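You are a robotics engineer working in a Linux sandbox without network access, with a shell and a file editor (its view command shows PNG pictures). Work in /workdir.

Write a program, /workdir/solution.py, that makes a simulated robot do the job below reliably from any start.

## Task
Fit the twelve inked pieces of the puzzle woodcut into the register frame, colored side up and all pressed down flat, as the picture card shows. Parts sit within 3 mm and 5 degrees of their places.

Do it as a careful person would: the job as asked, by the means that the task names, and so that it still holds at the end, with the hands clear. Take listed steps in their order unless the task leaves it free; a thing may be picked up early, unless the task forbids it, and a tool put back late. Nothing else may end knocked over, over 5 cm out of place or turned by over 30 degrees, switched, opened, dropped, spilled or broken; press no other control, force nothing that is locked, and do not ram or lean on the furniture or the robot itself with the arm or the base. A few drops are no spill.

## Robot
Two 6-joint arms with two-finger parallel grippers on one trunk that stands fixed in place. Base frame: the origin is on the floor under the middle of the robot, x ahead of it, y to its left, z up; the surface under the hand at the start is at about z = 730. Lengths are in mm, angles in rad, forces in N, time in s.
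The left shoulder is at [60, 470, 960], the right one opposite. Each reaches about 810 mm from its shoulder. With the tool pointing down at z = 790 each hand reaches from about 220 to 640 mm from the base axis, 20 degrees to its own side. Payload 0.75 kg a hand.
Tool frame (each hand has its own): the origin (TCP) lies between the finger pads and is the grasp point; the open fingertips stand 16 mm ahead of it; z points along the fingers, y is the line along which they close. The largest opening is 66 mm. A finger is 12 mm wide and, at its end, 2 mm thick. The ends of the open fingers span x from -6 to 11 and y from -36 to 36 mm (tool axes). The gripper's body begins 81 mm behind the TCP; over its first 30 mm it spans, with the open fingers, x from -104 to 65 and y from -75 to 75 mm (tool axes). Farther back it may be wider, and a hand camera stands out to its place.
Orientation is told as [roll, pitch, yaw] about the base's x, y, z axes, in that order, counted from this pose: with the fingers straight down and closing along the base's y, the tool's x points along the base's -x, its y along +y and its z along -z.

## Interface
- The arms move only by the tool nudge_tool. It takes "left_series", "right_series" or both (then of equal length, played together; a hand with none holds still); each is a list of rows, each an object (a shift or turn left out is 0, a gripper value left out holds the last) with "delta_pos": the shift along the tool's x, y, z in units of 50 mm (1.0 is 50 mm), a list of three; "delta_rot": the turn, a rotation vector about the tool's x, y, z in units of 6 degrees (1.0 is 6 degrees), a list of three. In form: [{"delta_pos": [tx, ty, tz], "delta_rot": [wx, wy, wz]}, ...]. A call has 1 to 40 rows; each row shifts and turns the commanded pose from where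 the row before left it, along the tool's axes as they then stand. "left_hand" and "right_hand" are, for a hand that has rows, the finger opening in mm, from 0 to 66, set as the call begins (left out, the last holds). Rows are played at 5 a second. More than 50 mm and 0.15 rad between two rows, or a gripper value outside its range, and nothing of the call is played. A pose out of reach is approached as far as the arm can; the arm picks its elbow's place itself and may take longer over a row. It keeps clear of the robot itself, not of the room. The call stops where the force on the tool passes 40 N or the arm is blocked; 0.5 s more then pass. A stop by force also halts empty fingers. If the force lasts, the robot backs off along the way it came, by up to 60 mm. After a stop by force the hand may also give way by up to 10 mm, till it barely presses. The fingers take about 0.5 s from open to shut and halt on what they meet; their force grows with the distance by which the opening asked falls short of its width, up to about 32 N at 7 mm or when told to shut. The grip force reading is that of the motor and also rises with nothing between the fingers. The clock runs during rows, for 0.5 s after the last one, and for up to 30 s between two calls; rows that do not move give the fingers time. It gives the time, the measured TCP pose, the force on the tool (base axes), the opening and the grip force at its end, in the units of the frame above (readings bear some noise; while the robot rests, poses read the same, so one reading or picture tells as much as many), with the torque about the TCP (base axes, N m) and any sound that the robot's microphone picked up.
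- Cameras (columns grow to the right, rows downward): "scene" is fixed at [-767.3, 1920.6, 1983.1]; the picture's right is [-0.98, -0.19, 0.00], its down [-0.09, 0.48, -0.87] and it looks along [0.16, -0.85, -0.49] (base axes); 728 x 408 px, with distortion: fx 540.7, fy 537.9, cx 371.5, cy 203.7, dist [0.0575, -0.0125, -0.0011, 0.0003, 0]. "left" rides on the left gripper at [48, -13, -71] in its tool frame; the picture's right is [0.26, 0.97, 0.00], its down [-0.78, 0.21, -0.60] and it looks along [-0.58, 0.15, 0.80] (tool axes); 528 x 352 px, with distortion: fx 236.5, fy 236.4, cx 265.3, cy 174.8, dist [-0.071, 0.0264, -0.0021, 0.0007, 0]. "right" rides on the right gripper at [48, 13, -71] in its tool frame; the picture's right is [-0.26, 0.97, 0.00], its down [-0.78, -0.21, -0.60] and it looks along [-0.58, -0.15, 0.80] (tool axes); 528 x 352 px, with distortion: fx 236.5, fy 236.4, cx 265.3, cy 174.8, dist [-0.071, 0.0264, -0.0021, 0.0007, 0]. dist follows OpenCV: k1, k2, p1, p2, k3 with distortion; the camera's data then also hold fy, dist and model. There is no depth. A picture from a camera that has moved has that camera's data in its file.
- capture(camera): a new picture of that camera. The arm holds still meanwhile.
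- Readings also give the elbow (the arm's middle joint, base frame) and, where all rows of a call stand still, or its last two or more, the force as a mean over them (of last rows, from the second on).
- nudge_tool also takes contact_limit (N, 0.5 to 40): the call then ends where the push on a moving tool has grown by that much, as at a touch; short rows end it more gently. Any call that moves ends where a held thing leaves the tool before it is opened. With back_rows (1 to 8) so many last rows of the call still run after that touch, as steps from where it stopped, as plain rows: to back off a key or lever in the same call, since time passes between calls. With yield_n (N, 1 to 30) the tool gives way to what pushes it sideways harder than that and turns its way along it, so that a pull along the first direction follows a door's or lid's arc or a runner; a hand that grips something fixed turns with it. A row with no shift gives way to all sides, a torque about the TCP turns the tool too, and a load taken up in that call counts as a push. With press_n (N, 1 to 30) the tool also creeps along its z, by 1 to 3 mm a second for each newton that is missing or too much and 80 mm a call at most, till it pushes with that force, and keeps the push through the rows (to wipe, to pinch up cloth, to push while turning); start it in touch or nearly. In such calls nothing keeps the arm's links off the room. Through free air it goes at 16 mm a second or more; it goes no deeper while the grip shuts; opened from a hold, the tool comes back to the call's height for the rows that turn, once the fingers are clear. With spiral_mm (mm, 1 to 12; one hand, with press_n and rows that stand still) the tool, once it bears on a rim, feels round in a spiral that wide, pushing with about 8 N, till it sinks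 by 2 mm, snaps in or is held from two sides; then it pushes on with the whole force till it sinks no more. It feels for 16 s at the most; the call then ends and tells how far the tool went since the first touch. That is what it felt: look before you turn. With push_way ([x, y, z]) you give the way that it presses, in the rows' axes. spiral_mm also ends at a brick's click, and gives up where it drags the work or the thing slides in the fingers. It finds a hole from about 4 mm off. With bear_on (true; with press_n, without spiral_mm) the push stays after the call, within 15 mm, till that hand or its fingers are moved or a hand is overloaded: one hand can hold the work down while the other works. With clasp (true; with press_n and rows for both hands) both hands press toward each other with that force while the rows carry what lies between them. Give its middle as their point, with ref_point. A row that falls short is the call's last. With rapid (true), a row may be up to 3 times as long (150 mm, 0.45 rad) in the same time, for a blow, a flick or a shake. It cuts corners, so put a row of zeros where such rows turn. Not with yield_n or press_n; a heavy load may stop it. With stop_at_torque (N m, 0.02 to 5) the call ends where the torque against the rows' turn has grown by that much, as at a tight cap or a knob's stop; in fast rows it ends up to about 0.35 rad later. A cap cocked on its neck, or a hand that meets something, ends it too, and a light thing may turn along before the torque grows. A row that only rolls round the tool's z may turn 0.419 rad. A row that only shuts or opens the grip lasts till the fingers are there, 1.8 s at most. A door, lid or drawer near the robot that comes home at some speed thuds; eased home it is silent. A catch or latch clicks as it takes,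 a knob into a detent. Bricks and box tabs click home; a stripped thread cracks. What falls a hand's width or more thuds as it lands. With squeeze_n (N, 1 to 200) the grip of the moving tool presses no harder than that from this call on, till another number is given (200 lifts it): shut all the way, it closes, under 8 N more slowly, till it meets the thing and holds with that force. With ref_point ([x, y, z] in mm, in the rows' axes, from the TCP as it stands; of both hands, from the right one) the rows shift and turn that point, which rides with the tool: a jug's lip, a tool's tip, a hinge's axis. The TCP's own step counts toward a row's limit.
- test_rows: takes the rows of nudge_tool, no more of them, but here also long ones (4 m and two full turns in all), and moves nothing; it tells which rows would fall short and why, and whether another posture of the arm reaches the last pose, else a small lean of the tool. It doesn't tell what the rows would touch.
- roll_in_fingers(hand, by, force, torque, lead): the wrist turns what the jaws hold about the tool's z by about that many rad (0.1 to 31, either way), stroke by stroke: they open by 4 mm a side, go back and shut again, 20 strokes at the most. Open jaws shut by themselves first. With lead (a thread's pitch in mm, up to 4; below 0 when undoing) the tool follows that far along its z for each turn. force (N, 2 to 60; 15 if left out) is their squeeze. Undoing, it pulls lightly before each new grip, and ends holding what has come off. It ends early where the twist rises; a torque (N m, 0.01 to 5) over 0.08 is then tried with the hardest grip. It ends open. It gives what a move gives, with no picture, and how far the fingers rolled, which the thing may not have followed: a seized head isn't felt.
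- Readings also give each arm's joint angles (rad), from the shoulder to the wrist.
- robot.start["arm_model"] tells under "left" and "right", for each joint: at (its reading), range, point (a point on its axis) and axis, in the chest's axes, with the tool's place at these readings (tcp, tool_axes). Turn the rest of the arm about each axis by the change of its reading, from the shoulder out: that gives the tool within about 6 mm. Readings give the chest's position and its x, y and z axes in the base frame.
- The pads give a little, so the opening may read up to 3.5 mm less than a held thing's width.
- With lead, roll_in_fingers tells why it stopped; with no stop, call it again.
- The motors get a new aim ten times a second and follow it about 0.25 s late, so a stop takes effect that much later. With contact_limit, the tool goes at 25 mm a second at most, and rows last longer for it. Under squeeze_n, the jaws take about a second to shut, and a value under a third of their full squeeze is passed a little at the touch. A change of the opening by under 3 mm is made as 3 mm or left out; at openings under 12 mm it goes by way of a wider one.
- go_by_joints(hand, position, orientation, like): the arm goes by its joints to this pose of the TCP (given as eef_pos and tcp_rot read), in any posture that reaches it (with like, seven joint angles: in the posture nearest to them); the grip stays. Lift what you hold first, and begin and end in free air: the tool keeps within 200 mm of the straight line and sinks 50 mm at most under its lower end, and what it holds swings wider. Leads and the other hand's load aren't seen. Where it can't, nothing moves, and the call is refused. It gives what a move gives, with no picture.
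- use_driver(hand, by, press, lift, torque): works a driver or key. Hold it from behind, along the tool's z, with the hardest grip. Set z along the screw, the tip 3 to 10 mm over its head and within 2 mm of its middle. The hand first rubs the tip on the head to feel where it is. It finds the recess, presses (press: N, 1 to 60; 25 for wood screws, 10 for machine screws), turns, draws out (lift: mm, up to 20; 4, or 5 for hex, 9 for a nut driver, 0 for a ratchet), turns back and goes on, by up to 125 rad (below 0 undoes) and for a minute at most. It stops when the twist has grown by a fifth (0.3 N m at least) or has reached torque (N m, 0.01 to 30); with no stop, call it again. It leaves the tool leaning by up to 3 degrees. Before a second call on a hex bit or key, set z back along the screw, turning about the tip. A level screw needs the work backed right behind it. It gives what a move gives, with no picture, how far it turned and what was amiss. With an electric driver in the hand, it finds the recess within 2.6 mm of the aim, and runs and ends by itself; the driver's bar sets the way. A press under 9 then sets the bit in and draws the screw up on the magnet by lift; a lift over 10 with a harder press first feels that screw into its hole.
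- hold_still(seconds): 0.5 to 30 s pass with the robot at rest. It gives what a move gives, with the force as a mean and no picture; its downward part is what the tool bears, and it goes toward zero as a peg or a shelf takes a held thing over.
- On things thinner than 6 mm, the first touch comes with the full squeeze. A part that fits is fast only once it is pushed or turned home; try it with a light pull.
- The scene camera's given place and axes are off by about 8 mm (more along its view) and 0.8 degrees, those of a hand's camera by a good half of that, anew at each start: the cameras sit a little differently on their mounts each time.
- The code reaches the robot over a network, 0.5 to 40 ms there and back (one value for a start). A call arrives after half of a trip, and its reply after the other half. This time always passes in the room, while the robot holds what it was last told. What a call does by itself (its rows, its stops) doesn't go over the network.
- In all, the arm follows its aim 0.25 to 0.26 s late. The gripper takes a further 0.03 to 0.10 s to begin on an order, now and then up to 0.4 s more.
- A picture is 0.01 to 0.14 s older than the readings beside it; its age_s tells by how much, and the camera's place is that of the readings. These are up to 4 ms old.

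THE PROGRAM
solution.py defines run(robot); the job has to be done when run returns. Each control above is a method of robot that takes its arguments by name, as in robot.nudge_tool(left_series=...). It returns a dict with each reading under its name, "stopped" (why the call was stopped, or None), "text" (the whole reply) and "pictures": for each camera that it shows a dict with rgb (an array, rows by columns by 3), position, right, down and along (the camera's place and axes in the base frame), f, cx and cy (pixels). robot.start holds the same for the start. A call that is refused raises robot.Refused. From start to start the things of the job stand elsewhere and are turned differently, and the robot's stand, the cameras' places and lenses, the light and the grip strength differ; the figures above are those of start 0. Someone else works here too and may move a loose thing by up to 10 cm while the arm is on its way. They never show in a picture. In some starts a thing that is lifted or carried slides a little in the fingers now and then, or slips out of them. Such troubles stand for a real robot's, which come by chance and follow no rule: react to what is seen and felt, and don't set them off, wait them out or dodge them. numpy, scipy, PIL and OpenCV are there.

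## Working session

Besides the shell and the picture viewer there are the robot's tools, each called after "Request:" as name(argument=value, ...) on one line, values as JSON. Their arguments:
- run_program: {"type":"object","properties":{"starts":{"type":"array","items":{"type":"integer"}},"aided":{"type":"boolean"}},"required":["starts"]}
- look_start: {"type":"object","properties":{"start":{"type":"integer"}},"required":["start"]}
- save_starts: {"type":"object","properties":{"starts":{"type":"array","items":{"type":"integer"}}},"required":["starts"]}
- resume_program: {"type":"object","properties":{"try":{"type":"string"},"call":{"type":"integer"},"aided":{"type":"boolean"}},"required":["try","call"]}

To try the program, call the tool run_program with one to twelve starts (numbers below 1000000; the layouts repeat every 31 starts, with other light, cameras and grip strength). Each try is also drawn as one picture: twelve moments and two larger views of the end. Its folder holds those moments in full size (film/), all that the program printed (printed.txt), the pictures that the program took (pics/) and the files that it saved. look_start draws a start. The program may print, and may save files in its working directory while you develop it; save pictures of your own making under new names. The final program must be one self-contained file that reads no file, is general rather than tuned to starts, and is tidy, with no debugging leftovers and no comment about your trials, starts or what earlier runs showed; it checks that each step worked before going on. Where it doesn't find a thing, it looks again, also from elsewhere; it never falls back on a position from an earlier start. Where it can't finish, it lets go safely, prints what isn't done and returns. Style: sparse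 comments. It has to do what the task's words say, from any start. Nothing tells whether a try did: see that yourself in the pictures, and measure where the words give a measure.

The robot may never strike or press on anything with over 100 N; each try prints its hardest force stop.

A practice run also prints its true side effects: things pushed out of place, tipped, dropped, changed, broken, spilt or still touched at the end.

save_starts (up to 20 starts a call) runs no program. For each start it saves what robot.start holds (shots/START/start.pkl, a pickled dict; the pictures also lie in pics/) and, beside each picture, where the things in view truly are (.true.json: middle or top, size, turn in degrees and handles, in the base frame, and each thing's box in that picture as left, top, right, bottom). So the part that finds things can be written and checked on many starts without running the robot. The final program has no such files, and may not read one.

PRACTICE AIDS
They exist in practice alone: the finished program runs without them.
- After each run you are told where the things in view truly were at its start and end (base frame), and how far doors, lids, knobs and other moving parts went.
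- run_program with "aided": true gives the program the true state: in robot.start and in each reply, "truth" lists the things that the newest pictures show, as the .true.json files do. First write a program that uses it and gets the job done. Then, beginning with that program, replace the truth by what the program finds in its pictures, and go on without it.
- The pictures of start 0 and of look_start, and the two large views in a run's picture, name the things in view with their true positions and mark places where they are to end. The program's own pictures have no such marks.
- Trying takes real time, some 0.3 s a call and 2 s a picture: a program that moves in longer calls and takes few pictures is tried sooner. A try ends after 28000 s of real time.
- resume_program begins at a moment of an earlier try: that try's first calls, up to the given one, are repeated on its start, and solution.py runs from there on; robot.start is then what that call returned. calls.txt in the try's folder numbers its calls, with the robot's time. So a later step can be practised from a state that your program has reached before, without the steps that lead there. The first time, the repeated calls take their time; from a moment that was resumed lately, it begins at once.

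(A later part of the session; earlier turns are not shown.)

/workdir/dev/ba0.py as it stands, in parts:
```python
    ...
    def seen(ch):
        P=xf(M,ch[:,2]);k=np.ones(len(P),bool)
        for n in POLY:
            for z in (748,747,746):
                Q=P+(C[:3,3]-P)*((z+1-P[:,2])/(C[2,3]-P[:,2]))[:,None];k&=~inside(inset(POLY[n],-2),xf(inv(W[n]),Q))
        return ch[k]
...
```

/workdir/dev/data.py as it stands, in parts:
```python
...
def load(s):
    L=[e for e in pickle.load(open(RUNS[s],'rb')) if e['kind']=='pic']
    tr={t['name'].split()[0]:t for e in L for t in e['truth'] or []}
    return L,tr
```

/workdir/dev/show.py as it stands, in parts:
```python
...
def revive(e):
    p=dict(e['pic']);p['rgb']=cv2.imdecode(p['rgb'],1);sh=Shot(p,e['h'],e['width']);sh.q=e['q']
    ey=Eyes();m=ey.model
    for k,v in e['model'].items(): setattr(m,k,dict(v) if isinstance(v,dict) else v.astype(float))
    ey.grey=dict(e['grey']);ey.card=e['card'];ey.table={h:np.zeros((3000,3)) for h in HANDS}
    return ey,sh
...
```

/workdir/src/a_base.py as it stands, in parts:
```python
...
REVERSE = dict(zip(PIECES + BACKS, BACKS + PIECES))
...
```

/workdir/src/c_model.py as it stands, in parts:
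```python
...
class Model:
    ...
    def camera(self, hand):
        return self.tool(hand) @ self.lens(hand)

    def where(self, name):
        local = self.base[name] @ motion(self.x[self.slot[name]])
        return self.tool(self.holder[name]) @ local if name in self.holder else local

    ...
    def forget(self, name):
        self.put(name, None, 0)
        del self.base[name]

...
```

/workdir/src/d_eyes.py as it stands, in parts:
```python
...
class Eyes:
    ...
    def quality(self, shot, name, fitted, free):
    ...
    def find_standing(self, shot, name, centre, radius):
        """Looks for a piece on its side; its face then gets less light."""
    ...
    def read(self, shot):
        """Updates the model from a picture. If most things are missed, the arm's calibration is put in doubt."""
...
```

```bash
cd /workdir; sed -n 1,290p src/h_job.py
```

```text
# ---------------------------------------------------------------- the job

CARRY, CRUISE = 40.0, 55.0
PRESS = 2.5
TRIES = 12
LEVELS = TABLE + np.array([0, FLOOR, THICK, FLOOR + THICK])


def view(hand, x, y, lean, z=1040):
    rotation = turn(2, -0.26 * SIDE[hand]) @ turn(1, -lean * DEG) @ DOWN
    return shift(x, y, z) @ rotation @ shift(-48, 13 * SIDE[hand], 71)


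FAN = [(270, -14), (300, 2), (340, 16), (390, 28)]
SURVEY = {h: [view(h, x, a, lean) for x, lean in FAN] + [view(h, x, b, lean) for x, lean in FAN[::-1]]
          for h, a, b in (('left', 170, 430), ('right', -360, -100))}
CLOSER = {h: [view(h, x, y, lean, 950) for i, y in enumerate(ys)
              for x, lean in [(250, -16), (310, -10), (380, -4), (440, 6)][::(-1) ** i]]
          for h, ys in (('left', (60, 280, 500)), ('right', (-460, -280, -100)))}
SPOTS = np.array([(x, y, TABLE + THICK) for i, y in enumerate(range(-380, 560, 150))
                  for x in range(260, 700, 130)[::(-1) ** i]])
SWEEPS = [((0, 0, 0), 150), ((45, 75, 0), 110), ((-30, -50, 0), 190)]
PARK = {h: shift(420, 450 * SIDE[h], 990) @ DOWN for h in HANDS}


class Job(Planner):
    def __init__(self, robot):
        super().__init__(Eyes())
        self.robot = robot
        self.arms = {h: Arm(robot, h, self.model) for h in HANDS}
        self.arm, self.heading = self.arms['right'], PARK['right']
        self.mounted, self.unsure, self.tight = set(), set(), set()
        self.tries, self.nudges, self.last_pose, self.last_trouble = Counter(), Counter(), {}, None
        self.shunned = {n: np.zeros((2, len(grasps.cost))) for n, grasps in self.grasps.items()}

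    # -- getting about

    def use(self, hand):
        """The arm to work with; the other one is parked first."""
        if self.arm.hand != hand:
            self.go(PARK[self.arm.hand])
            self.arm = self.arms[hand]
        return self.arm

    def go(self, tool, opening=0.0):
        arm, room, self.heading = self.arm, Room(self.eyes), tool
        for name in self.model.holder:
            return arm.travel(tool, room, apply(inverse(arm.tool()) @ self.model.where(name), FOOT[name]), CARRY, 0)
        arm.travel(tool, room, finger_points(max(arm.width, opening)), CRUISE, opening)

    # -- looking

    def look(self):
        shot = self.arm.shoot()
        self.eyes.read(shot)
        for name in list(shot.seen):
            if name in self.unsure or (name != 'frame' and self.inside(name) and self.rail_gap(name) < -1.5):
                self.accept(shot, name)
        return shot

    def accept(self, shot, name):
        """Takes a sighting as good. A piece that seems to lie level does so, unless it would then cut into a rail."""
        model, where = self.model, self.model.where(name)
        self.unsure.discard(name)
        level = LEVELS[np.abs(LEVELS - where[2, 3]).argmin()]
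        if name not in model.holder and abs(where[2, 3] - level) < 2.5 and tilt_of(where) < 3.5 * DEG:
            model.rest(name, level)
        if self.inside(name) and self.rail_gap(name) < -1.5:
            if not self.eyes.refit(shot, name, spread(2, 3, 14, 2)) or self.inside(name):
                self.disturb([name], spread(1, 0, 0, 1))

    def disturb(self, names, cov):
        for name in names:
            self.model.loosen(name, cov)
            self.unsure.add(name)

    def survey(self, views):
        """Gives whether the frame was found and both cameras are placed on their hands."""
        for hand in ('right', 'left'):
            self.arms[hand].reset(backward(hand, views[hand][0]))
        shots = []
        for hand, arm in self.arms.items():
            for i, tool in enumerate(views[hand]):
                goal = backward(hand, tool)
                arm.opening = 0.0 if i else 66.0
                arm.play(np.linspace(arm.q, goal, 3 + int(np.abs(goal - arm.q).max() / 0.1))[1:])
                if i in (0, 7) or hand not in self.mounted:
                    if arm.width < 60:
                        arm.grip(66)
                    if self.eyes.learn_mount(arm.shoot()):
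                        self.mounted.add(hand)
                if arm.width > 3:
                    arm.grip(0)
                shots.append(arm.shoot())
        self.eyes.survey(shots)
        return 'frame' in self.model.base and len(self.mounted) == 2

    def inspect(self, point, distance, way=None):
        """Looks at a point from so far beyond the fingertips, if an arm can; given a way, aslant along it."""
        astray = 0 if way is None else 60 * np.square(STANCES[:, :2, :3] @ (-0.26, 0, 0.97) - 0.7 * way).sum(1)
        cost, hand, tool = self.stance(point, self.arm.hand, shift(0.27 * distance - 21, 0, -distance), astray)
        if np.isfinite(cost):
            self.use(hand)
            self.go(tool)
            return self.look()

    def spot(self, shot, name, last):
        """Finds a piece in a picture, near the pose it last had."""
        eyes = self.eyes
        if name in self.model.base:
            self.model.forget(name)
        found = (eyes.discover([shot], name, last[:2, 3], 160, LEVELS, least=0.85)
                 or eyes.refit(shot, name, spread(3, 4, 10, 5), [last])
                 or eyes.find_tipped(shot, name, last[:2, 3], 120))
        if not found or (tilt_of(self.model.where(name)) > 3.5 * DEG and not self.propped(name)):
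            found = eyes.discover([shot], name, last[:2, 3], 160, LEVELS) or found
        if found:
            self.accept(shot, name)
        return found

    def revisit(self, name, last):
        """Looks for a piece around its last pose and on the frame, then aslant from all sides in case it stands."""
        model, frame = self.model, self.model.where('frame')
        views = [(last, 90, 0), (last, 190, 0), (last, 130, 70), (last, 130, -70), (frame, 150, 40), (frame, 150, -40)]
        for where, distance, aside in views:
            shot = self.inspect(apply(where, MIDDLE[name]) + (0, aside, 0), distance)
            if shot and name not in shot.seen and self.spot(shot, name, where) and name in BACKS:
                # Much else has the colour of bare wood, so a second look has to bear it out.
                shot = self.inspect(apply(model.where(name), MIDDLE[name]), 0.6 * distance)
                if not shot or name not in shot.seen:
                    model.forget(name)
            if shot and name in shot.seen and name not in self.unsure:
                return True
        if name in BACKS and name in model.base:
            model.forget(name)
        for way in WAYS[self.tries[name] % 4::4] if name in PIECES else []:
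            if name not in model.base and (shot := self.inspect(apply(last, MIDDLE[name]), 100, way)):
                if not self.eyes.find_standing(shot, name, last[:2, 3], 120):
                    self.spot(shot, name, last)
        self.unsure.discard(name)
        return name in model.base

    def locate(self, name):
        """Finds a piece again, either side up, if need be by sweeping the table, each time from other places."""
        model, upper = self.model, self.upper(name)
        if upper in model.base:
            self.last_pose[name] = model.where(upper)
        if name in self.last_pose and any(self.revisit(n, self.last_pose[name]) for n in (upper, REVERSE[upper])):
            return
        aside, distance = SWEEPS[self.tries[name] * len(SWEEPS) // TRIES % len(SWEEPS)]
        for point in SPOTS[::-SIDE[self.arm.hand]] + aside:
            shot = self.inspect(point, distance)
            for lost in PIECES + [REVERSE[name]]:
                if shot and self.upper(lost) not in model.base and self.eyes.discover([shot], lost, heights=LEVELS):
                    self.unsure.add(lost)
            upper = self.upper(name)
            if upper in model.base and self.revisit(upper, model.where(upper)):
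                return
        self.tries[name] += TRIES // len(SWEEPS)
        raise Trouble('it is not to be seen')

    def confirm(self, names):
        """Sees to it that these pieces have been seen since they were last touched."""
        for name in names:
            if name in self.unsure and name in self.model.base:
                self.locate(name)

    # -- handling

    def tool_for(self, name, where):
        return where @ inverse(self.model.where(name)) @ self.arm.tool()

    def at_home(self, name, offset):
        return self.tool_for(name, self.home(name) @ offset)

    def check_hold(self, name):
        if self.arm.width < 8:
            raise Trouble('it has slipped out')
        self.model.loosen(name, spread(0.3, 0.3, 0.7, 0.5))
        shot = self.look()
        slips = spread(3, 2.5, 7, 6), spread(6, 3, 14, 15)
        if name not in shot.seen and not any(self.eyes.refit(shot, name, slip) for slip in slips):
            raise Trouble('it is not seen in the hand')

    def check_place(self, name):
        """Looks at the piece under the hand. Gives whether it lies as it was thought to."""
        model, eyes = self.model, self.eyes
        last = model.where(name)
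        model.loosen(name, spread(1, 0, 0, 1))
        shot = self.look()
        if name not in shot.seen:
            if not self.spot(shot, name, last):
                model.put(name, last, spread(3, 0.5, 0.5, 3))
                self.unsure.add(name)
                raise Trouble('it is not seen under the hand')
        elif tilt_of(last) < 2 * DEG:
            yaws = yaw_of(last) + np.arange(36, 330, 9) * DEG
            turned = eyes.search(shot, name, last[:2, 3], 10, yaws, (last[2, 3],), 0.5)
            if turned and turned[0] > eyes.quality(shot, name, shot.seen[name], shot.free) + 0.03:
                eyes.adopt(shot, name, *turned[1:])
        change = inverse(last) @ model.where(name)
        return np.linalg.norm(change[:3, 3]) < 10 and np.linalg.norm(twist(change)[3:]) < 10 * DEG

    def pick(self, name, g):
        """Gives False if the piece has to be planned for anew."""
        arm, model, grasps = self.arm, self.model, self.grasps[name]
        self.go(shift(z=HOVER + 12) @ model.where(name) @ grasps.tool[g], grasps.opening[g])
        if not self.check_place(name):
            return False
        tool = model.where(name) @ grasps.tool[g]
        self.disturb([name], spread(0.3, 0, 0, 0.3))
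        for leeway in (2.2, 2.8, 3.4):
            arm.slide(shift(z=14) @ tool)
            down = arm.push(tool, DOWNWARD, 1.5, 3)
            if down and np.all(np.abs(arm.error(tool) @ tool[:3, :3]) < (leeway, leeway + 1, leeway)):
                break
        else:
            raise Trouble('the fingers do not get down')
        arm.grip(0)
        if not -6 < arm.width - grasps.width[g] < 4:
            raise Trouble('the grip is wrong')
        model.hand_over(name, arm.hand)
        model.loosen(name, spread(1.2, 0.5, 1.5, 3))
        arm.rise(max(TABLE + CARRY - model.where(name)[2, 3], 20))
        self.check_hold(name)
        return True

    def release(self, name, z):
        arm, model = self.arm, self.model
        arm.relax()
        model.hand_over(name, None)
        where = model.where(name)
        self.disturb([name], spread(1, 1.5, 2.5, 1.5))
        arm.grip(min(arm.width + 10, 66))
        if tilt_of(where) > STEEP:
            arm.slide(shift(*14 * where[:3, 2]) @ shift(z=2) @ arm.tool())
        else:
            model.base[name] = flat(*where[:2, 3], yaw_of(where), z)
        arm.rise(HOVER + 6)
        self.look()

    def set_down(self, name, where):
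        self.go(self.tool_for(name, shift(z=CARRY) @ where))
        self.check_hold(name)
        self.arm.slide(self.tool_for(name, shift(z=10) @ where))
        self.arm.slide(self.tool_for(name, where), False)
        self.release(name, TABLE)

    def stand_up(self, back):
        """Stands a piece that is held face down on its side. It may roll, so it is then looked for by its face."""
        self.set_down(back, self.best_stand(back, self.arm.hand))
        self.last_pose[REVERSE[back]] = self.model.where(back) @ OVER
        self.model.forget(back)
        self.unsure.discard(back)

    def put_aside(self, name):
        """Sets the held piece on the nearest free spot, level or else as it hangs."""
        arm, model, room = self.arm, self.model, Room(self.eyes)
        where, stages = model.where(name), self.stages(name, room)
        hanging = turn(2, -yaw_of(where)) @ pose(where[:3, :3])
        hanging = shift(z=-apply(hanging, FOOT[name])[:, 2].min()) @ hanging
        goals = np.r_[stages, stages @ hanging]
        cost = 3 * reach_cost(model, room, arm.hand, goals @ inverse(where) @ arm.tool(), arm.width)
        cost += np.linalg.norm(goals[:, :3] - where[:3], axis=1) @ (0.5, 0.5, -4, 0.01)
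        if not np.isfinite(cost).any():
            raise Trouble('there is no room for it')
        tool = self.tool_for(name, goals[cost.argmin()])
        self.go(shift(z=CARRY) @ tool)
        arm.slide(shift(z=10) @ tool)
        arm.slide(tool, False)
        self.release(name, TABLE)

    def neighbours(self, name):
        return [n for n in BORDERS[name] if self.inside(n)]

    def foot_height(self, name):
        return apply(self.offset(name), FOOT[name])[:, 2].max()

    def enter(self, name, way, slope, move):
        """Dips the held piece between its neighbours; tilted, it is pushed into its corner and then laid over."""
        arm, start = self.arm, dipped(name, way, slope, DIP, move)
        arm.slide(self.at_home(name, shift(z=12) @ start))
        self.check_hold(name)
        down = arm.push(self.at_home(name, start), DOWNWARD, 1.5, 2.5)
        if down and slope:
            corner = self.at_home(name, dipped(name, way, slope, DIP + 1.5, 1.3 * way))
            arm.push(corner, self.home(name)[:3, :2] @ way, 2.2, 3)
            for rub in (2 * way, -1.5 * way):
```

```bash
cd /workdir; sed -n 291,560p src/h_job.py
```

```text
                tool = self.at_home(name, dipped(name, way, 3.5, DIP + 3.5, rub))
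                arm.slide(tool, False)
                if arm.error(tool)[2] < 1.3:
                    break
        self.disturb(self.neighbours(name), spread(0.6, 0, 0, 0.6))
        self.check_hold(name)
        if self.foot_height(name) < THICK - 1.5:
            return True
        if down and slope:
            arm.slide(self.at_home(name, dipped(name, way, slope / 2, DIP + 1, 0)), False)
        arm.rise(CARRY - FLOOR - self.offset(name)[2, 3])
        return False

    def seat(self, name):
        """Lowers the piece past the rails as far as the fingers allow; if it gets deep, it is packed outward."""
        arm, outward, tool = self.arm, self.outward(name), self.at_home(name, np.eye(4))
        fingers = apply(tool, np.concatenate([finger_points(arm.width + w) for w in (0, 6, 11)]))
        lowest = max(2.0, 0.3 - Room(self.eyes, margin=4).above(fingers).min())
        hangs = lowest > LIP - 4
        for margin in (1.8, 2.8, 3.8, 4.8):
            place = off_rail(name, np.zeros(2) if hangs else self.offset(name)[:2, 3], margin)
            if self.rail_gap(name) < 0.8:
                arm.slide(self.at_home(name, shift(*place, max(lowest, LIP + 2))), False)
            arm.push(self.at_home(name, shift(*place, max(lowest, LIP - 4))), DOWNWARD, 1.4, 2)
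            self.check_hold(name)
            if self.foot_height(name) < LIP - 1.5 or (hangs and self.rail_gap(name) > 0.3):
                break
        else:
            raise Trouble('it does not get past the rail')
        goal, slack, most = (place, 1.0, 1.5) if hangs else (2.6 * outward, 2.6 * np.linalg.norm(outward) + 0.3, 4)
        way = self.home(name)[:3, :2] @ (goal - self.offset(name)[:2, 3])
        tool = self.at_home(name, shift(*goal, lowest))
        if np.linalg.norm(way) > slack and arm.reaches(tool):
            arm.push(tool, unit(way), slack, most)
        self.disturb(self.neighbours(name), spread(0.6, 0, 0, 0.6))

    def insert(self, name):
        self.go(self.at_home(name, shift(z=CARRY - FLOOR)))
        tried = []
        while len(tried) < 7:
            self.check_hold(name)
            tried.append(self.entry(name, self.arm.hand, tried))
            if self.enter(name, *tried[-1]):
                self.seat(name)
                return self.release(name, TABLE + FLOOR)
        self.tight.add(name)
        raise Trouble('it does not go in')

    def bear_on(self, name, hand, tool, doubt, sink=0):
        """Sets the shut fingertips on a piece's face, where that pose has them, and presses.

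        Gives the push as a shift of the hand. It draws inward too, as a pressing arm gives way outward.
        """
        arm, touch = self.use(hand), inverse(self.model.where(name)) @ tool
        self.go(shift(z=HOVER) @ tool)
        self.look()
        tool = pose(tool[:3, :3], (self.model.where(name) @ touch)[:3, 3])
        self.disturb([name], doubt)
        push = shift(*PRESS * (DOWNWARD + 0.3 * unit((SHOULDER[hand] - tool[:3, 3]) * (1, 1, 0))))
        arm.slide(shift(z=8) @ tool)
        arm.push(shift(z=-sink) @ push @ tool, DOWNWARD, PRESS + 0.8, 2)
        return push

    def press(self, name):
        """Presses a piece down: a tilted one on its high side, a stray one with a rub home."""
        model, spots = self.model, FACE[name][distance(OUTLINE[name], FACE[name]) < -7]
        points = apply(model.where(name), spots)
        point = points[(points[:, 2] - 0.03 * np.linalg.norm(spots - MIDDLE[name], axis=1)).argmax()]
        cost, hand, tool = self.stance(point, self.arm.hand)
        if not np.isfinite(cost):
            raise Trouble('it is out of reach')
        sink = np.clip(self.foot_height(name), 0, 8)
        push = self.bear_on(name, hand, tool, spread(0.7, 0.3 + sink, 0.3 + 2 * sink, 0.7), sink)
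        self.disturb(self.neighbours(name), spread(0.3, 0, 0, 0.3))
        if self.inside(name) and not self.near_home(name, 1.7, 3):
            self.disturb(self.neighbours(name), spread(0.7, 0, 0, 0.7))
            self.disturb([name], spread(1.5, 0, 0, 1.5))
            move = (self.home(name) - model.where(name))[:3, 3] * (1, 1, 0)
            goal = shift(*move) @ push @ self.arm.tool()
            goal[:3, :3] = turn(2, -yaw_of(self.offset(name)))[:3, :3] @ goal[:3, :3]
            self.arm.push(goal, unit(move), 0.5, 3)
        self.arm.relax()
        self.arm.rise(HOVER)

    def drag(self, name, hand, tool, move):
        """Strokes a piece's face; it follows a part of the way."""
        push = self.bear_on(name, hand, tool, spread(1 + np.linalg.norm(move) / 3, 0, 0, 5))
        self.arm.slide(shift(*move) @ shift(z=-6) @ push @ self.arm.tool(), False, 3)
        self.arm.relax()
        self.arm.rise(HOVER)
        self.look()

    def shove(self, name, hand, tool, point, out, move, lift=0):
        """Pushes a piece along by its side with the shut fingertips. If they lift as they begin, it tips."""
        arm, model, length = self.use(hand), self.model, np.linalg.norm(move)
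        back, planned = shift(*STANDOFF * out), model.where(name)
        self.go(shift(z=HOVER + 12) @ back @ tool)
        if self.look().missed.get(name, 0) > 0.6:
            return self.disturb([name], spread(2, 0, 0, 2))
        change = apply(model.where(name) @ inverse(planned), point) - point
        tool, point = shift(*change) @ tool, point + change
        self.disturb([n for n in PIECES if self.inside(n) and self.on_frame(name)], spread(0.8, 0, 0, 0.8))
        self.disturb([name], spread(1 + length / 8, 0, 0, 1 + length / 4))
        arm.slide(shift(z=17) @ back @ tool)
        if not arm.push(back @ tool, DOWNWARD, 2.5, 2):
            raise Trouble('the fingers do not get down')
        if lift:
            tool = shift(z=lift) @ tool
            arm.slide(shift(*-10 * out) @ tool, False)
        arm.push(shift(*move) @ tool, move / length, 0.8, 2.5, 6)
        share = np.clip(arm.error(tool) @ move / length ** 2, 0, 0.6 if self.inside(name) else 1)
        model.base[name] = self.pushed(name, point, share * move) @ inverse(model.where(name)) @ model.base[name]
        arm.slide(shift(*3 * out) @ arm.tool(), False)
        arm.rise(HOVER + 12)
        self.look()

    def shove_home(self, name, goal):
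        """Gives whether there was a way to."""
        plan = self.way_home(name, goal, self.arm.hand)
        if plan:
            self.shove(name, *plan)
        return bool(plan)

    def make_room(self, name):
        """Pushes back the neighbours that stand into the piece's place or leave too tight a gap."""
        pushed = Counter()
        while True:
            self.confirm(self.neighbours(name))
            if any(self.on_frame(n) and not self.inside(n) for n in BORDERS[name] if self.tries[n] < TRIES):
                return
            least = 0.8 if name in self.tight or self.room_for(name) < 0.5 else -0.7
            near = [(self.clearance(name, n) + 1.5 * pushed[n], n) for n in self.neighbours(name) if pushed[n] < 2]
            if not near or min(near)[0] > least:
                return self.tight.discard(name)
            other = min(near)[1]
            pushed[other] += 1
            self.shove_home(other, 1.4 * self.outward(other))

    def handle(self, piece):
        """Takes a piece one step on its way."""
        model = self.model
        if self.upper(piece) in self.unsure or self.upper(piece) not in model.base:
            self.locate(piece)
        name = self.upper(piece)
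        if self.inside(name):
            return
        if tilt_of(model.where(name)) > STEEP and (shove := self.way_over(name, self.arm.hand)):
            return self.shove(name, *shove)
        if self.near_home(name, 12, 15) and self.nudges[name] < 3:
            self.nudges[name] += 1
            if self.nudges[name] == 2 or not self.shove_home(name, np.zeros(2)):
                self.press(name)
            return
        if not self.on_frame(name) and name == piece:
            self.make_room(name)
        if self.next_piece() != piece:
            return
        plan = self.plan(name, self.shunned[name])
        shove = self.way_out(name, self.arm.hand) if plan is None or self.tries[piece] < 3 else None
        if shove:
            self.nudges[name] = 0
            return self.shove(name, *shove)
        if plan is None:
            for _ in range(5):
                self.drag(name, *self.way_back(name, self.arm.hand))
            return
        hand, g, stage = plan
        self.use(hand)
        try:
            if self.pick(name, g):
                self.nudges[name] = 0
                if stage is not None:
                    self.set_down(name, stage)
                elif name in BACKS:
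                    self.stand_up(name)
                else:
                    self.insert(name)
        except Trouble:
            kind = g - g % len(LEANS)
            self.shunned[name][HANDS.index(hand), kind:kind + len(LEANS)] += 2
            raise

    def recover(self):
        """Leaves the hand empty, wherever a step broke off."""
        arm, model = self.arm, self.model
        for name in list(model.holder):
            if arm.width < 8:
                where = model.where(name)
                model.put(name, flat(*where[:2, 3], yaw_of(where), TABLE), spread(15, 0.1, 0.1, 15))
                self.unsure.add(name)
        if not model.holder and arm.width > 3 and arm.opening == 0:
            arm.grip(min(arm.width + 12, 66))
        if arm.lost:
            # A stop changes the commanded pose of the parked arm too.
            for each in self.arms.values():
                each.lost = True
            arm.regain()
        for name in list(model.holder):
            self.put_aside(name)

    def attempt(self, step, *arguments):
        """Runs a step; whatever goes wrong in it, the job goes on with an empty hand."""
        try:
            return step(*arguments)
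        except Exception as trouble:
            self.last_trouble = trouble
            self.failed[self.arm.hand].append(self.heading)
        for _ in range(3):
            with suppress(Exception):
                return self.recover()

    def next_piece(self):
        """Pieces that are lost or lie about on the frame come first, troublesome ones last."""
        left = [n for n in ORDER if not self.inside(n) and self.tries[n] < TRIES]
        return min(left, default=None,
                   key=lambda n: (not self.on_frame(self.upper(n)), n in self.model.base, self.tries[n] > 5))

    def centre(self):
        """Takes up the play between the pieces where it has left one far from its place."""
        rubs = Counter()
        for _ in range(8):
            self.confirm(ORDER)
            off = [n for n in PIECES if self.inside(n) and not self.near_home(n, 2.2, 3.8)]
            if not off:
                return
            name = max(off, key=lambda n: np.hypot(*self.offset(n)[:2, 3]) - 0.4 * rubs[n])
            rubs[name] += 1
            self.press(name)

    def work(self):
        for views in (SURVEY, CLOSER, SURVEY):
            if self.attempt(self.survey, views):
                break
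        if 'frame' not in self.model.base:
            raise Trouble('the frame is not to be seen')
        pressed = set()
        for _ in range(5):
            while name := self.next_piece():
                pressed.discard(name)
                self.attempt(self.handle, name)
                self.tries[name] += 1
            for name in ORDER:
                if self.inside(name) and name not in pressed:
                    self.attempt(self.press, name)
                    pressed.add(name)
            self.attempt(self.centre)
            if not self.next_piece() and not self.unsure:
                break

    def finish(self):
        """Takes the hand clear and tells what is not done."""
        with suppress(Exception):
            if self.model.holder:
                self.release(*self.model.holder, TABLE)
        self.attempt(self.go, PARK[self.arm.hand])
        left = [n for n in PIECES if 'frame' not in self.model.base or not (self.inside(n) and self.near_home(n, 3, 5))]
        if left:
            print(f'Not in place: {", ".join(left)}. Last trouble: {self.last_trouble}')
        else:
            print('All twelve pieces lie in their places, pressed flat.')


def run(robot):
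    job = Job(robot)
    job.attempt(job.work)
    job.finish()
```

```bash
cd /workdir; cat dev/x_flip.py; cat dev/t_fs.py; cat dev/mk_stand.py; cat dev/fl.sh; cat dev/ed.py; cat dev/env.py
```

```text
def flip(job, name, rng):
    m, keep = job.model, job.grasps[name]
    try:
        for _ in range(4):
            if name in job.unsure or name not in m.base: job.locate(name)
            BACKS.append(name)
            try:
                job.grasps[name] = Grasps(name); plan = job.plan(name, 0)
            finally: BACKS.pop()
            if plan is None: return
            hand, g, stage = plan; job.use(hand)
            if not job.pick(name, g): continue
            if stage is None: break
            job.set_down(name, stage)
        else: return
        job.set_down(name, job.best_stand(name, hand))
    finally: job.grasps[name] = keep
    if name in job.unsure: job.locate(name)
    if tilt_of(m.where(name)) < 1: return
    back = REVERSE[name]; m.put(back, m.where(name) @ OVER, spread(1, 1, 1, 1))
    look = job.look; job.look = lambda: (lambda s: (s.missed.clear(), s)[1])(look())
    try: job.shove(back, *job.way_over(back, hand))
    finally: del job.look
    w = m.where(back); job.unsure.discard(back); m.put(name, flat(*w[:2, 3], 0, TABLE), spread(15, .1, .1, 15)); job.unsure.add(name)
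    say('FLIPPED', name, tr(name))
def toss(job, name, rng):
    m = job.model; job.locate(name); back = job.upper(name)
    if back == name: return
    G = job.grasps[back]; room = Room(job.eyes, back)
    c = job.pick_costs(back, room, m.where(back)) + G.cost
    h, g = np.unravel_index(c.argmin(), c.shape); arm = job.use(HANDS[h])
    if not job.pick(back, g): return
    goals = np.array([m.where('frame') @ flat(rng.uniform(-105, 105), rng.uniform(-85, 60), rng.uniform(-3.1, 3.1), 45) for _ in range(40)])
    tools = goals @ inverse(m.where(back)) @ arm.tool()
    c = reach_cost(m, room, arm.hand, tools, 66.0)
    job.go(tools[np.flatnonzero(c < c.min() + 2)[0]])
    w = m.where(back); m.put(back, flat(*w[:2, 3], yaw_of(w), TABLE), spread(15, .1, .1, 15)); job.unsure.add(back)
    arm.grip(66); arm.rise(20)
    say('TOSSED', name, tr(name))
def _work(job):
    job.survey(SURVEY)
    rng = np.random.default_rng(int(abs(job.robot.start['pictures']['left']['f']) * 100))
    for name in ORDER:
        if rng.random() < PFLIP:
            job.attempt(flip, job, name, rng)
            if rng.random() < PTOSS: job.attempt(toss, job, name, rng)
        while (n := job.next_piece()) and not (ORDER.index(n) > ORDER.index(name) and (job.inside(name) or job.tries[name] >= TRIES)):
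            if ORDER.index(n) > ORDER.index(name): break
            job.attempt(job.handle, n); job.tries[n] += 1
    while n := job.next_piece():
        job.attempt(job.handle, n); job.tries[n] += 1
    print(dict(job.tries))
flip, toss = _guard(flip), _guard(toss)
Job.work = _guard(_work)
from show import *
S=pickle.load(open(sys.argv[1],'rb'));last=None;tot=Counter();t0=time.time()
lo,hi=int(sys.argv[2]),int(sys.argv[3]);V=os.environ.get('V')
for i,e in list(enumerate(S))[lo:hi]:
    t=e['truth'].get(e['name'])
    if not t or t['centre'][2]<700 or (t['tilt']>100 and i%6>1): continue
    if e['key']!=last: print('\n',i,e['name'],t['tilt'],end=' ')
    last=e['key'];s=''
    for name in (e['name'],REVERSE[e['name']]):
        ey,sh=revive(e);ey.read(sh);m=ey.model
        for n in (name,REVERSE[name]):
            if n in m.base: m.forget(n)
        if ey.find_standing(sh,name,np.array(t['centre'][:2])+(20,-30),120):
            w=m.where(name);d=np.linalg.norm(apply(w,np.array([0,0,9.]))-t['centre']);tl=tilt_of(w)/DEG
            c='T' if d<10 and abs(tl-90)<15 else 'X'
            s+=c+('(%.0f,%.0f,%.2f)'%(d,tl,sh.seen[name][1].support(sh,sh.seen[name][0])) if c=='X' or V else '')
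        else: c='.';s+=c
        tot[name in BACKS,c]+=1
    print(s,end=' ',flush=True)
print('\n',dict(tot),round(time.time()-t0))
from show import *
import re
out=[]
for run in sys.argv[2:]:
    P={e['n']:e for e in log(run) if e['kind']=='pic'}
    seen=Counter()
    for l in open(glob.glob(f'/workdir/runs/{run}*/notes.txt')[0]):
        m=re.match(r'\[\d+ p(\d+) \d+s\]\s+find_standing (\S+) (\w+)',l)
        if m:
            e=dict(P[int(m[1])]);t=e['truth'].get(m[2]);key=(m[2],tuple(t['centre']) if t else None)
            seen[key]+=1
            if seen[key]<=12: e.update(run=run,name=m[2],res=m[3],key=key);out.append(e)
    del P
pickle.dump(out,open(sys.argv[1],'wb'))
last=None
for i,e in enumerate(out):
    if e['key']!=last: print('\n',i,e['run'][-3:],e['key'],(e['truth'].get(e['name']) or {}).get('tilt'),end=' ')
    last=e['key'];print(e['res'][0],end='')
#!/bin/bash
/workdir/dev/ev.sh $1 "TROUBLE|FLIPPED|TOSSED|located [a-z-]* at|PLAN .*back|RELEASED .*back|EXCEP|MOVED|SHOVE .* at" | sed -E 's/TIPPED.*//; s/(-?[0-9]+)\.[0-9]*/\1/g' | cut -c1-130
def sub(path, old, new, n=1):
    path='/workdir/'+path; s=open(path).read(); assert s.count(old)>=1, (path, old); open(path,'w').write(s.replace(old,new) if n==0 else s.replace(old,new,n))
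def between(path, a, b, new):
    path='/workdir/'+path; s=open(path).read(); i=s.index(a); j=s.index(b,i) if b else len(s); open(path,'w').write(s[:i]+new+s[j:])
A,BE,BF,C,D,E,F,G,H=['src/'+n+'.py' for n in 'a_base b_edges b_find c_model d_eyes e_plan f_arm g_job h_job'.split()];K='dev/hook.py'
import sys,time; sys.path.insert(0,'/workdir/dev')
import glob
for f in sorted(glob.glob('/workdir/src/*.py')): exec(compile(open(f).read(),f,'exec'))
from data import *
from mont import mont
np.set_printoptions(precision=2,suppress=True,linewidth=170)
def rd(s,h): return pose(Rotation.from_euler('xyz',s[h+'_tcp_rot']).as_matrix(),s[h+'_eef_pos'])@DOWN
def campose(p):
    u,_,v=np.linalg.svd(np.c_[p['right'],p['down'],p['along']]);return pose(u@v,p['position'])
def drawl(im,shot,seen,lines,col=(0,255,0),sc=1):
    for a,b in lines:
        Q=apply(seen,np.linspace(a,b,8))
        if Q[:,2].min()>8: cv2.polylines(im,[np.int32(((shot.project(Q).clip(-2e3,2e3)+.5)*sc-.5)*16)],False,col,1,cv2.LINE_AA,4)
def darkmask(rgb):
    m=(cv2.medianBlur(rgb,5).max(2)<np.percentile(rgb[:110].max(2),60)*.55).astype(np.uint8);m[:70]=0
    m=cv2.morphologyEx(m,cv2.MORPH_OPEN,np.ones((5,5)));m[-3:]=1
    n,l=cv2.connectedComponents(m);return 1-cv2.dilate((l==l[-1,0]).astype(np.uint8),np.ones((5,5))).astype(np.float32)
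```

```bash
cd /workdir; cat dev/hook.py; cat dev/resume.py; cat dev/x_back.py; ls runs | tail -20; df -h /workdir | tail -1; du -sh runs
```

```text
# ---- development hooks (not in the final file)
import pickle, time, traceback, copy
np.set_printoptions(precision=1, suppress=True, linewidth=170, sign=" ")
LOG = []; TRUTH = {}; DEV = dict(pics=0, calls=0, clock=0)
class Tap:
    def __init__(s, r): s.r = r; s.start = r.start; s.Refused = r.Refused
    def __getattr__(s, k):
        f = getattr(s.r, k)
        def g(**a):
            out = f(**a); DEV['calls'] += 1
            DEV['clock'] = out.get('clock', DEV['clock'])
            DEV['truth'] = {t['name'].split()[0]: t for t in out.get('truth') or []}
            if k == 'capture': DEV['pic'] = out['pictures'][a['camera']]; DEV['pics'] += 1; TRUTH.update(DEV['truth'])
            else:
                DEV['reply'] = {x: y for x, y in out.items() if x not in ('truth', 'pictures')}
                if out['stopped'] or 'reach' in out['text']: say('!!', out['stopped'], [l for l in out['text'].split('\n') if 'reach' in l])
            return out
        return g
def say(*a):
    with open('notes.txt', 'a') as f: print(f"[{DEV['calls']} p{DEV['pics']} {DEV['clock']:.0f}s]", *a, file=f)
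def wrap_method(cls, name, after=None, before=None):
    f = getattr(cls, name)
    def g(self, *a, **k):
        pre = before(self, *a, **k) if before else None
        out = f(self, *a, **k)
        if after: after(self, out, pre, *a, **k)
        return out
    setattr(cls, name, g)
def six(m): return np.r_[m[:3, 3], twist(m)[3:] / DEG]
def _shot(arm, shot, pre):
    p = dict(DEV['pic']); p['rgb'] = cv2.imencode('.png', p['rgb'], [cv2.IMWRITE_PNG_COMPRESSION, 1])[1]
    m = arm.model
    LOG.append(dict(kind='pic', n=DEV['pics'], call=DEV['calls'], h=arm.hand, pic=p, q=arm.q, width=arm.width, truth=DEV['truth'],
                    model=dict(x=m.x.copy(), cov=m.cov.astype(np.float32), q=dict(m.q), base=dict(m.base), holder=dict(m.holder), mount=m.mount),
                    grey=dict(DEV['job'].eyes.grey), card=DEV['job'].eyes.card))
wrap_method(Arm, 'shoot', _shot)
def _play(arm, out, pre, path, free=True):
    LOG.append(dict(kind='play', call=DEV['calls'], h=arm.hand, start=pre[0], lead=pre[1], path=np.array(path), free=free, aim=arm.aim, q=arm.q, s=DEV['reply']))
wrap_method(Arm, 'play', _play, lambda arm, *a, **k: (arm.q, arm.lead.copy()))
wrap_method(Arm, 'slide', lambda arm, out, pre, tool, free=True, *a, **k: say('    slide', '' if free else 'C', 'by', apply(tool, TIP) - pre, 'err', arm.error(tool), 'F', DEV['reply'][arm.hand + '_ft_force']), lambda arm, *a, **k: apply(arm.tool(), TIP))
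wrap_method(Arm, 'travel', lambda arm, out, pre, tool, *a: say('    travel', arm.hand, 'err', arm.error(tool), 'q', arm.q.round(2).tolist()))
wrap_method(Arm, 'grip', lambda arm, out, pre, o: say('    grip', round(o, 1), '->', arm.width, DEV['reply'][arm.hand + '_grip_force']))
def _look(job, shot, pre):
    LOG[-1]['after'] = {n: job.model.where(n) for n in job.model.base}
    say('  look', shot.hand, 'seen', ' '.join(shot.seen), '| missed', {n: round(float(v), 2) for n, v in shot.missed.items()})
wrap_method(Job, 'look', _look)
def tr(n):
    t = DEV['truth'].get(n.split('-')[0])
    return '' if not t else f"true {np.array(t['centre'])} yaw {t['yaw']} tilt {t.get('tilt')}"
def at(job, n):
    if n not in job.model.base: return 'unknown'
    return f"off {six(job.offset(n))}" if job.on_frame(n) else f"at {six(job.model.where(n))}"
wrap_method(Job, 'check_hold', lambda job, out, pre, name: say('  hold', name, 'change', six(inverse(pre) @ job.model.where(name)), at(job, name), tr(name)), lambda job, name: job.model.where(name))
for _k in ('refit', 'find_tipped', 'find_standing'): wrap_method(Eyes, _k, lambda e, out, pre, shot, name, *a, _k=_k: say('  ' + _k, name, out))
wrap_method(Job, 'enter', lambda job, out, pre, name, way, slope, move: say('  IN' if out else '  OUT', name, 'way', round(np.arctan2(way[1], way[0]) / DEG) if slope else 'flat', move, 'room', pre, at(job, name), 'foot', round(job.foot_height(name), 1)), lambda job, name, *a: round(float(job.room_for(name)), 1))
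def _plan(job, out, pre, name, *a):
    if out is None: return say('PLAN', name, None)
    h, g, st = out[:3]; G = job.grasps[name]
    say('PLAN', name, h, 'g', g, 'cost', G.cost[g].round(1), 'w', G.width[g].round(1), 'lean', round(LEANS[g % len(LEANS)] / DEG) - 8 * (name in BACKS), at(job, name), 'stage', None if st is None else st[:2, 3])
wrap_method(Job, 'plan', _plan)
wrap_method(Job, 'release', lambda job, out, pre, name, *a: say('  RELEASED', name, at(job, name), 'unsure' * (name in job.unsure), tr(name), *[f'TIPPED {n} {t["tilt"]}' for n, t in DEV['truth'].items() if n in PIECES and t.get('tilt', 0) > 2]))
wrap_method(Job, 'release', None, lambda job, name, *a: say('  letting', name, at(job, name)))
wrap_method(Job, 'spot', lambda job, out, pre, shot, name, *a: say('  SPOT', name, out, at(job, name), tr(name)))
wrap_method(Job, 'check_place', lambda job, out, pre, name: say('  place' if out else '  MOVED', name, at(job, name), tr(name)))
wrap_method(Job, 'locate', lambda job, out, pre, name: say('  located', job.upper(name), at(job, job.upper(name)), tr(name)))
wrap_method(Job, 'press', None, lambda job, name: say('PRESS', name, at(job, name)))
wrap_method(Job, 'shove', lambda job, out, pre, name, hand, tool, p, o, move, *a: say('  shoved', name, 'by', job.model.where(name)[:3, 3] - pre if name in job.model.base else None, at(job, name), 'unsure' * (name in job.unsure), *[f'TIPPED {n} {t["tilt"]}' for n, t in DEV['truth'].items() if n in PIECES and t.get('tilt', 0) > 2]),
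            lambda job, name, hand, tool, p, o, move, *a: (say('SHOVE', name, hand, move, at(job, name)), job.model.where(name)[:3, 3])[1])
wrap_method(Job, 'way_home', lambda job, out, pre, name, goal, stay: say('  way_home', name, at(job, name), 'goal', goal, bool(out)))
def _guard(f):
    def g(self, *a, **k):
        try: return f(self, *a, **k)
        except Trouble: raise
        except Exception:
            say('EXCEPTION', traceback.format_exc()); raise
    return g
for _k in ('handle', 'press', 'centre', 'work', 'recover'): setattr(Job, _k, _guard(getattr(Job, _k)))
wrap_method(Job, 'drag', lambda job, out, pre, name, *a: say('  dragged', at(job, name), tr(name)), lambda job, name, hand, tool, move: say('DRAG', name, hand, move, at(job, name), 'tip', apply(tool, TIP), 'z', tool[:3, 2] * 10))
wrap_method(Job, 'put_aside', None, lambda job, name: say('ASIDE', name))
wrap_method(Job, 'survey', lambda job, *a: say('SURVEY: missing', [n for n in BODIES if n not in job.model.base]))
Trouble.__init__ = lambda s, m: (Exception.__init__(s, m), say('TROUBLE', m))[0]
_init = Job.__init__
def _job_init(self, robot): DEV['job'] = self; _init(self, robot)
Job.__init__ = _job_init
_run = run
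def run(robot):
    t0 = time.process_time()
    try:
        _run(Tap(robot))
    except Exception:
        print(traceback.format_exc()[-700:]); say(traceback.format_exc())
    job = DEV['job']
    if 'frame' in job.model.base:
        for n in PIECES:
            if n in job.model.base: say('end', n, at(job, n))
    ev = [l.split('] ')[1].split()[0] for l in open('notes.txt') if '] ' in l and l.startswith('[')]
    print({k: v for k, v in Counter(ev).items() if k.isupper()}, 'inside', sum(map(job.inside, PIECES)))
    print('clock', DEV['clock'], 'calls', DEV['calls'], 'pics', DEV['pics'], 'cpu', round(time.process_time() - t0))
    pickle.dump(LOG, open('log.pkl', 'wb'))

# ---- resume harness: RES = (run folder, call)
def revive_job(robot, folder, call):
    L = [e for e in pickle.load(open(f'/workdir/runs/{folder}/log.pkl', 'rb')) if e['call'] <= call]
    pic = [e for e in L if e['kind'] == 'pic'][-1]
    st = dict(robot.start); st['pictures'] = {h: [e for e in L if e['kind'] == 'pic' and e['h'] == h][-1]['pic'] for h in HANDS}
    tap = Tap(robot); tap.start = st
    job = Job(tap); m = job.model
    for k, v in pic['model'].items(): setattr(m, k, dict(v) if isinstance(v, dict) else v.astype(float))
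    job.eyes.grey = dict(pic['grey']); job.eyes.card = pic['card']; job.eyes.table = {h: np.zeros((3000, 3), np.float32) for h in HANDS}
    for h, arm in job.arms.items():
        p = [e for e in L if e['kind'] == 'play' and e['h'] == h][-1]
        arm.aim, arm.lead = p['aim'], p['lead'].copy(); arm.doubt *= 0.2; arm.note(st)
        arm.opening = 0.0 if arm.width < 3 or h in m.holder.values() else arm.width
    job.arm = job.arms[pic['h']]; job.mounted = set(HANDS)
    job.look()
    return job
def offs(job, tag=''):
    say('OFFS', tag, ' '.join('%s %.1f %.1f |' % (n[:3], *job.offset(n)[:2, 3]) for n in PIECES))
def run(robot):
    folder, call, name = RES
    job = revive_job(robot, folder, call)
    job.last_pose[name] = flat(350, -60, 0, TABLE)
    job.revisit(REVERSE[name], job.last_pose[name])
    for _ in range(10):
        job.attempt(job.handle, name); job.tries[name] += 1
        if job.inside(name) and name not in job.unsure: break
    print(name, at(job, name), job.tries[name])
    pickle.dump(LOG, open('log.pkl', 'wb'))
042_start634
042_start636
042_start637
042_start639
043_start622
043_start655
043_start657
043_start659
043_start660
043_start664
044_start20
044_start21
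044_start22
044_start23
044_start24
045_start23
046_start23
047_start666
048_start667
048_start668
/dev/vda        252G  3.7G   78G   5% /
2.2G	runs
```

```bash
cd /workdir/dev; export OMP_NUM_THREADS=1 OPENBLAS_NUM_THREADS=1; python - <<'E'
import pickle
S=pickle.load(open('/tmp/stand1.pkl','rb'));last=None
print(len(S))
for i,e in enumerate(S):
    if e['key']!=last: print(i,e['run'][-3:],e['key'],(e['truth'].get(e['name']) or {}).get('tilt'))
    last=e['key']
E
cat t_fs2.py; cat show.py
```

```text
251
0 666 ('brown', (524.0, -198.0, 745.0)) 90
10 666 ('orange', (237.0, 385.0, 739.0)) 180
16 666 ('yellow', (503.0, 323.0, 739.0)) 180
22 666 ('yellow', (516.0, 344.0, 753.0)) 90
25 666 ('purple', (441.0, 314.0, 753.0)) 90
31 666 ('black', (577.0, 265.0, 740.0)) 90
41 666 ('pink', None) None
47 666 ('pink', (412.0, -252.0, 746.0)) 90
49 666 ('black', (577.0, 265.0, 740.0)) 90
51 667 ('grey', (424.0, 237.0, 744.0)) 90
55 667 ('grey', (425.0, 237.0, 744.0)) 90
63 667 ('grey', (418.0, 242.0, 745.0)) 90
66 667 ('blue', (446.0, 208.0, 739.0)) 180
72 667 ('blue', (425.0, 177.0, 765.0)) 90
74 667 ('teal', (403.0, -329.0, 739.0)) 180
80 667 ('teal', (413.0, -338.0, 758.0)) 90
84 667 ('green', (315.0, -232.0, 739.0)) 180
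90 667 ('green', (273.0, -241.0, 770.0)) 90
91 667 ('orange', (344.0, 230.0, 739.0)) 180
97 667 ('orange', (324.0, 206.0, 757.0)) 90
109 667 ('yellow', (443.0, -279.0, 754.0)) 90
121 667 ('purple', (120.0, -45.0, 164.0)) 90
133 667 ('black', (450.0, -246.0, 739.0)) 180
139 667 ('black', (438.0, -282.0, 764.0)) 90
151 667 ('white', (329.0, -392.0, 739.0)) 180
157 667 ('white', (312.0, -362.0, 762.0)) 90
163 667 ('red', (266.0, -73.0, 739.0)) 180
169 667 ('red', (250.0, -45.0, 758.0)) 90
170 667 ('pink', (578.0, -396.0, 746.0)) 90
176 667 ('pink', (575.0, -377.0, 739.0)) 180
182 667 ('pink', (479.0, -401.0, 746.0)) 90
183 668 ('grey', (545.0, 410.0, 745.0)) 90
184 668 ('grey', (527.0, 400.0, 739.0)) 180
190 668 ('grey', (507.0, 410.0, 758.0)) 90
191 668 ('grey', (508.0, 409.0, 758.0)) 90
193 668 ('grey', (502.0, 409.0, 758.0)) 90
197 668 ('blue', (359.0, 364.0, 739.0)) 180
203 668 ('blue', (345.0, 355.0, 765.0)) 90
204 668 ('teal', (409.0, 395.0, 739.0)) 180
210 668 ('teal', (387.0, 379.0, 757.0)) 90
211 668 ('yellow', (312.0, 248.0, 739.0)) 180
217 668 ('yellow', (302.0, 233.0, 754.0)) 90
218 668 ('white', (341.0, -153.0, 758.0)) 90
225 668 ('red', (536.0, 460.0, 739.0)) 180
231 668 ('red', (520.0, 432.0, 758.0)) 90
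232 668 ('pink', (316.0, -144.0, 746.0)) 90
244 668 ('grey', (519.0, 376.0, 739.0)) 180
250 668 ('grey', (497.0, 373.0, 758.0)) 90
from show import *
import env
S=pickle.load(open('/tmp/stand1.pkl','rb'));ims=[]
sc=env.standing_candidates
def spy(shot,camera,name,signs,wood,places):
    t=time.time();o=sc(shot,camera,name,signs,wood,places);print('  ',name,round(time.time()-t,1),[(round(float(s),2),np.round(apply(m,np.array([0,0,9.]))-T).tolist(),round(tilt_of(m)/DEG)) for s,m in o])
    im=np.uint8(shot.rgb*(0.65+0.35*signs[...,None]));im[...,2][signs>0]=255
    for s,m in o[:1]: drawl(im,shot,inverse(camera)@m,LINES[name])
    ims.append(cv2.resize(im[:160,150:400],None,fx=2,fy=2));return o
env.standing_candidates=spy
for a in sys.argv[1:]:
    e=S[abs(int(a))];t=e['truth'][e['name']];T=np.array(t['centre']);name=e['name'] if a[0]!='-' else REVERSE[e['name']]
    ey,sh=revive(e);ey.read(sh);qs=[];q=ey.quality
    ey.quality=lambda s,n,f,fr:(qs.append((round(float(q(s,n,f,fr)),2),f and round(float(f[1].support(s,f[0])),2))),q(s,n,f,fr))[1]
    print(a,ey.find_standing(sh,name,T[:2]+(20,-30),120),sorted(qs,key=lambda x:-(x[1] or 0))[:4])
mont(ims,3)
from env import *
import os
def log(run): return pickle.load(open(glob.glob(f'/workdir/runs/{run}*/log.pkl')[0],'rb'))
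def revive(e):
    p=dict(e['pic']);p['rgb']=cv2.imdecode(p['rgb'],1);sh=Shot(p,e['h'],e['width']);sh.q=e['q']
    ey=Eyes();m=ey.model
    for k,v in e['model'].items(): setattr(m,k,dict(v) if isinstance(v,dict) else v.astype(float))
    ey.grey=dict(e['grey']);ey.card=e['card'];ey.table={h:np.zeros((3000,3)) for h in HANDS}
    return ey,sh
def draw(e,sc=1,prior=True):
    ey,sh=revive(e);m=ey.model;im=cv2.resize(np.uint8(sh.rgb),None,fx=sc,fy=sc,interpolation=cv2.INTER_CUBIC)
    if prior and ey.grey:
        for n in m.base: drawl(im,sh,m.sight(sh.hand,n)[0],LINES[n],(255,0,255),sc)
        ey.read(sh)
        for n,f in sh.seen.items(): drawl(im,sh,m.sight(sh.hand,n)[0],LINES[n],(0,255,0),sc)
    return im
if __name__=='__main__':
    P={e['n']:e for e in log(sys.argv[1]) if e['kind']=='pic'};ns=[int(a) for a in sys.argv[2:]];sc=float(os.environ.get('SC',1))
    mont([draw(P[n],sc,not os.environ.get('RAW')) for n in ns],min(len(ns),int(os.environ.get('COLS',3))),labels=ns)
```

```bash
cd /workdir/dev; export OMP_NUM_THREADS=1 OPENBLAS_NUM_THREADS=1; cat > t_fs3.py <<'E'
from show import *
S=pickle.load(open(sys.argv[1],'rb'));k=int(sys.argv[2]);out=[]
for i,e in list(enumerate(S))[k::2]:
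    t=e['truth'].get(e['name'])
    if not t or t['centre'][2]<700 or (t['tilt']>100 and i%6>1): continue
    for name in (e['name'],REVERSE[e['name']]):
        ey,sh=revive(e);ey.read(sh);m=ey.model
        for n in (name,REVERSE[name]):
            if n in m.base: m.forget(n)
            sh.seen.pop(n,None)
        t0=time.time();ok=ey.find_standing(sh,name,np.array(t['centre'][:2])+(20,-30),120)
        out.append(dict(i=i,key=e['key'],t=t,side=name,dt=time.time()-t0,w=m.where(name) if ok else None,q=ok and ey.quality(sh,name,sh.seen[name],sh.free),cam=m.camera(sh.hand)))
pickle.dump(out,open(f'/tmp/fs{k}.pkl','wb'))
E
(timeout 560 python t_fs3.py /tmp/stand1.pkl 0 & timeout 560 python t_fs3.py /tmp/stand1.pkl 1; wait); ls -la /tmp/fs?.pkl
```

```text
ls: cannot access '/tmp/fs?.pkl': No such file or directory
```

```bash
cd /workdir/dev; export OMP_NUM_THREADS=1 OPENBLAS_NUM_THREADS=1; timeout 500 python t_fs2.py 2 -2 33 -33 52 -52 100 -100 158 -158 2>&1 | cut -c1-260
```

```text
   brown 0.4 []
   brown 0.3 []
2 False []
   brown-back 0.4 []
-2 False []
   black 0.3 []
   black 0.2 []
33 False []
   black-back 0.3 []
-33 False []
   grey 16.8 [(1.05, [-50.0, 6.0, 5.0], 90), (1.02, [-54.0, 5.0, 1.0], 90), (1.01, [-48.0, 6.0, 5.0], 90), (1.0, [-55.0, 0.0, 3.0], 70)]
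   grey 1.7 [(1.2, [6.0, -31.0, 1.0], 90), (1.16, [-22.0, -20.0, 6.0], 50), (1.15, [-24.0, -18.0, 6.0], 50), (1.13, [2.0, -30.0, 1.0], 90)]
52 False [(0.64, 0.54), (0.4, 0.33), (0.38, 0.32), (0.34, 0.29)]
   grey-back 1.3 [(1.66, [1.0, -4.0, 2.0], 70), (1.66, [2.0, -6.0, 3.0], 50), (1.62, [3.0, -3.0, 0.0], 90), (1.6, [3.0, -6.0, 2.0], 70)]
-52 True [(0.93, 0.93)]
   orange 0.7 []
   orange 0.8 []
100 False []
   orange-back 6.3 [(1.6, [2.0, -3.0, -0.0], 90), (1.49, [0.0, -4.0, 1.0], 70), (1.46, [-3.0, -4.0, -1.0], 50), (1.45, [4.0, -1.0, -0.0], 90)]
-100 True [(0.8, 0.8), (0.78, 0.78), (0.78, 0.78), (0.78, 0.78)]
   white 0.6 []
   white 16.5 [(1.08, [-58.0, 23.0, -0.0], 90), (1.07, [-59.0, 21.0, -0.0], 90), (1.03, [-58.0, 18.0, -0.0], 90), (0.99, [-59.0, 18.0, -0.0], 90)]
158 False [(0.24, 0.24), (0.24, 0.24), (0.24, 0.24), (0.24, 0.24)]
   white-back 3.0 [(1.6, [-1.0, -1.0, -0.0], 90), (1.54, [4.0, 7.0, -10.0], 70), (1.51, [5.0, 11.0, -11.0], 50), (1.49, [-3.0, 5.0, -10.0], 70)]
-158 False [(0.72, 0.72), (0.71, 0.71), (0.71, 0.71), (0.71, 0.71)]
```

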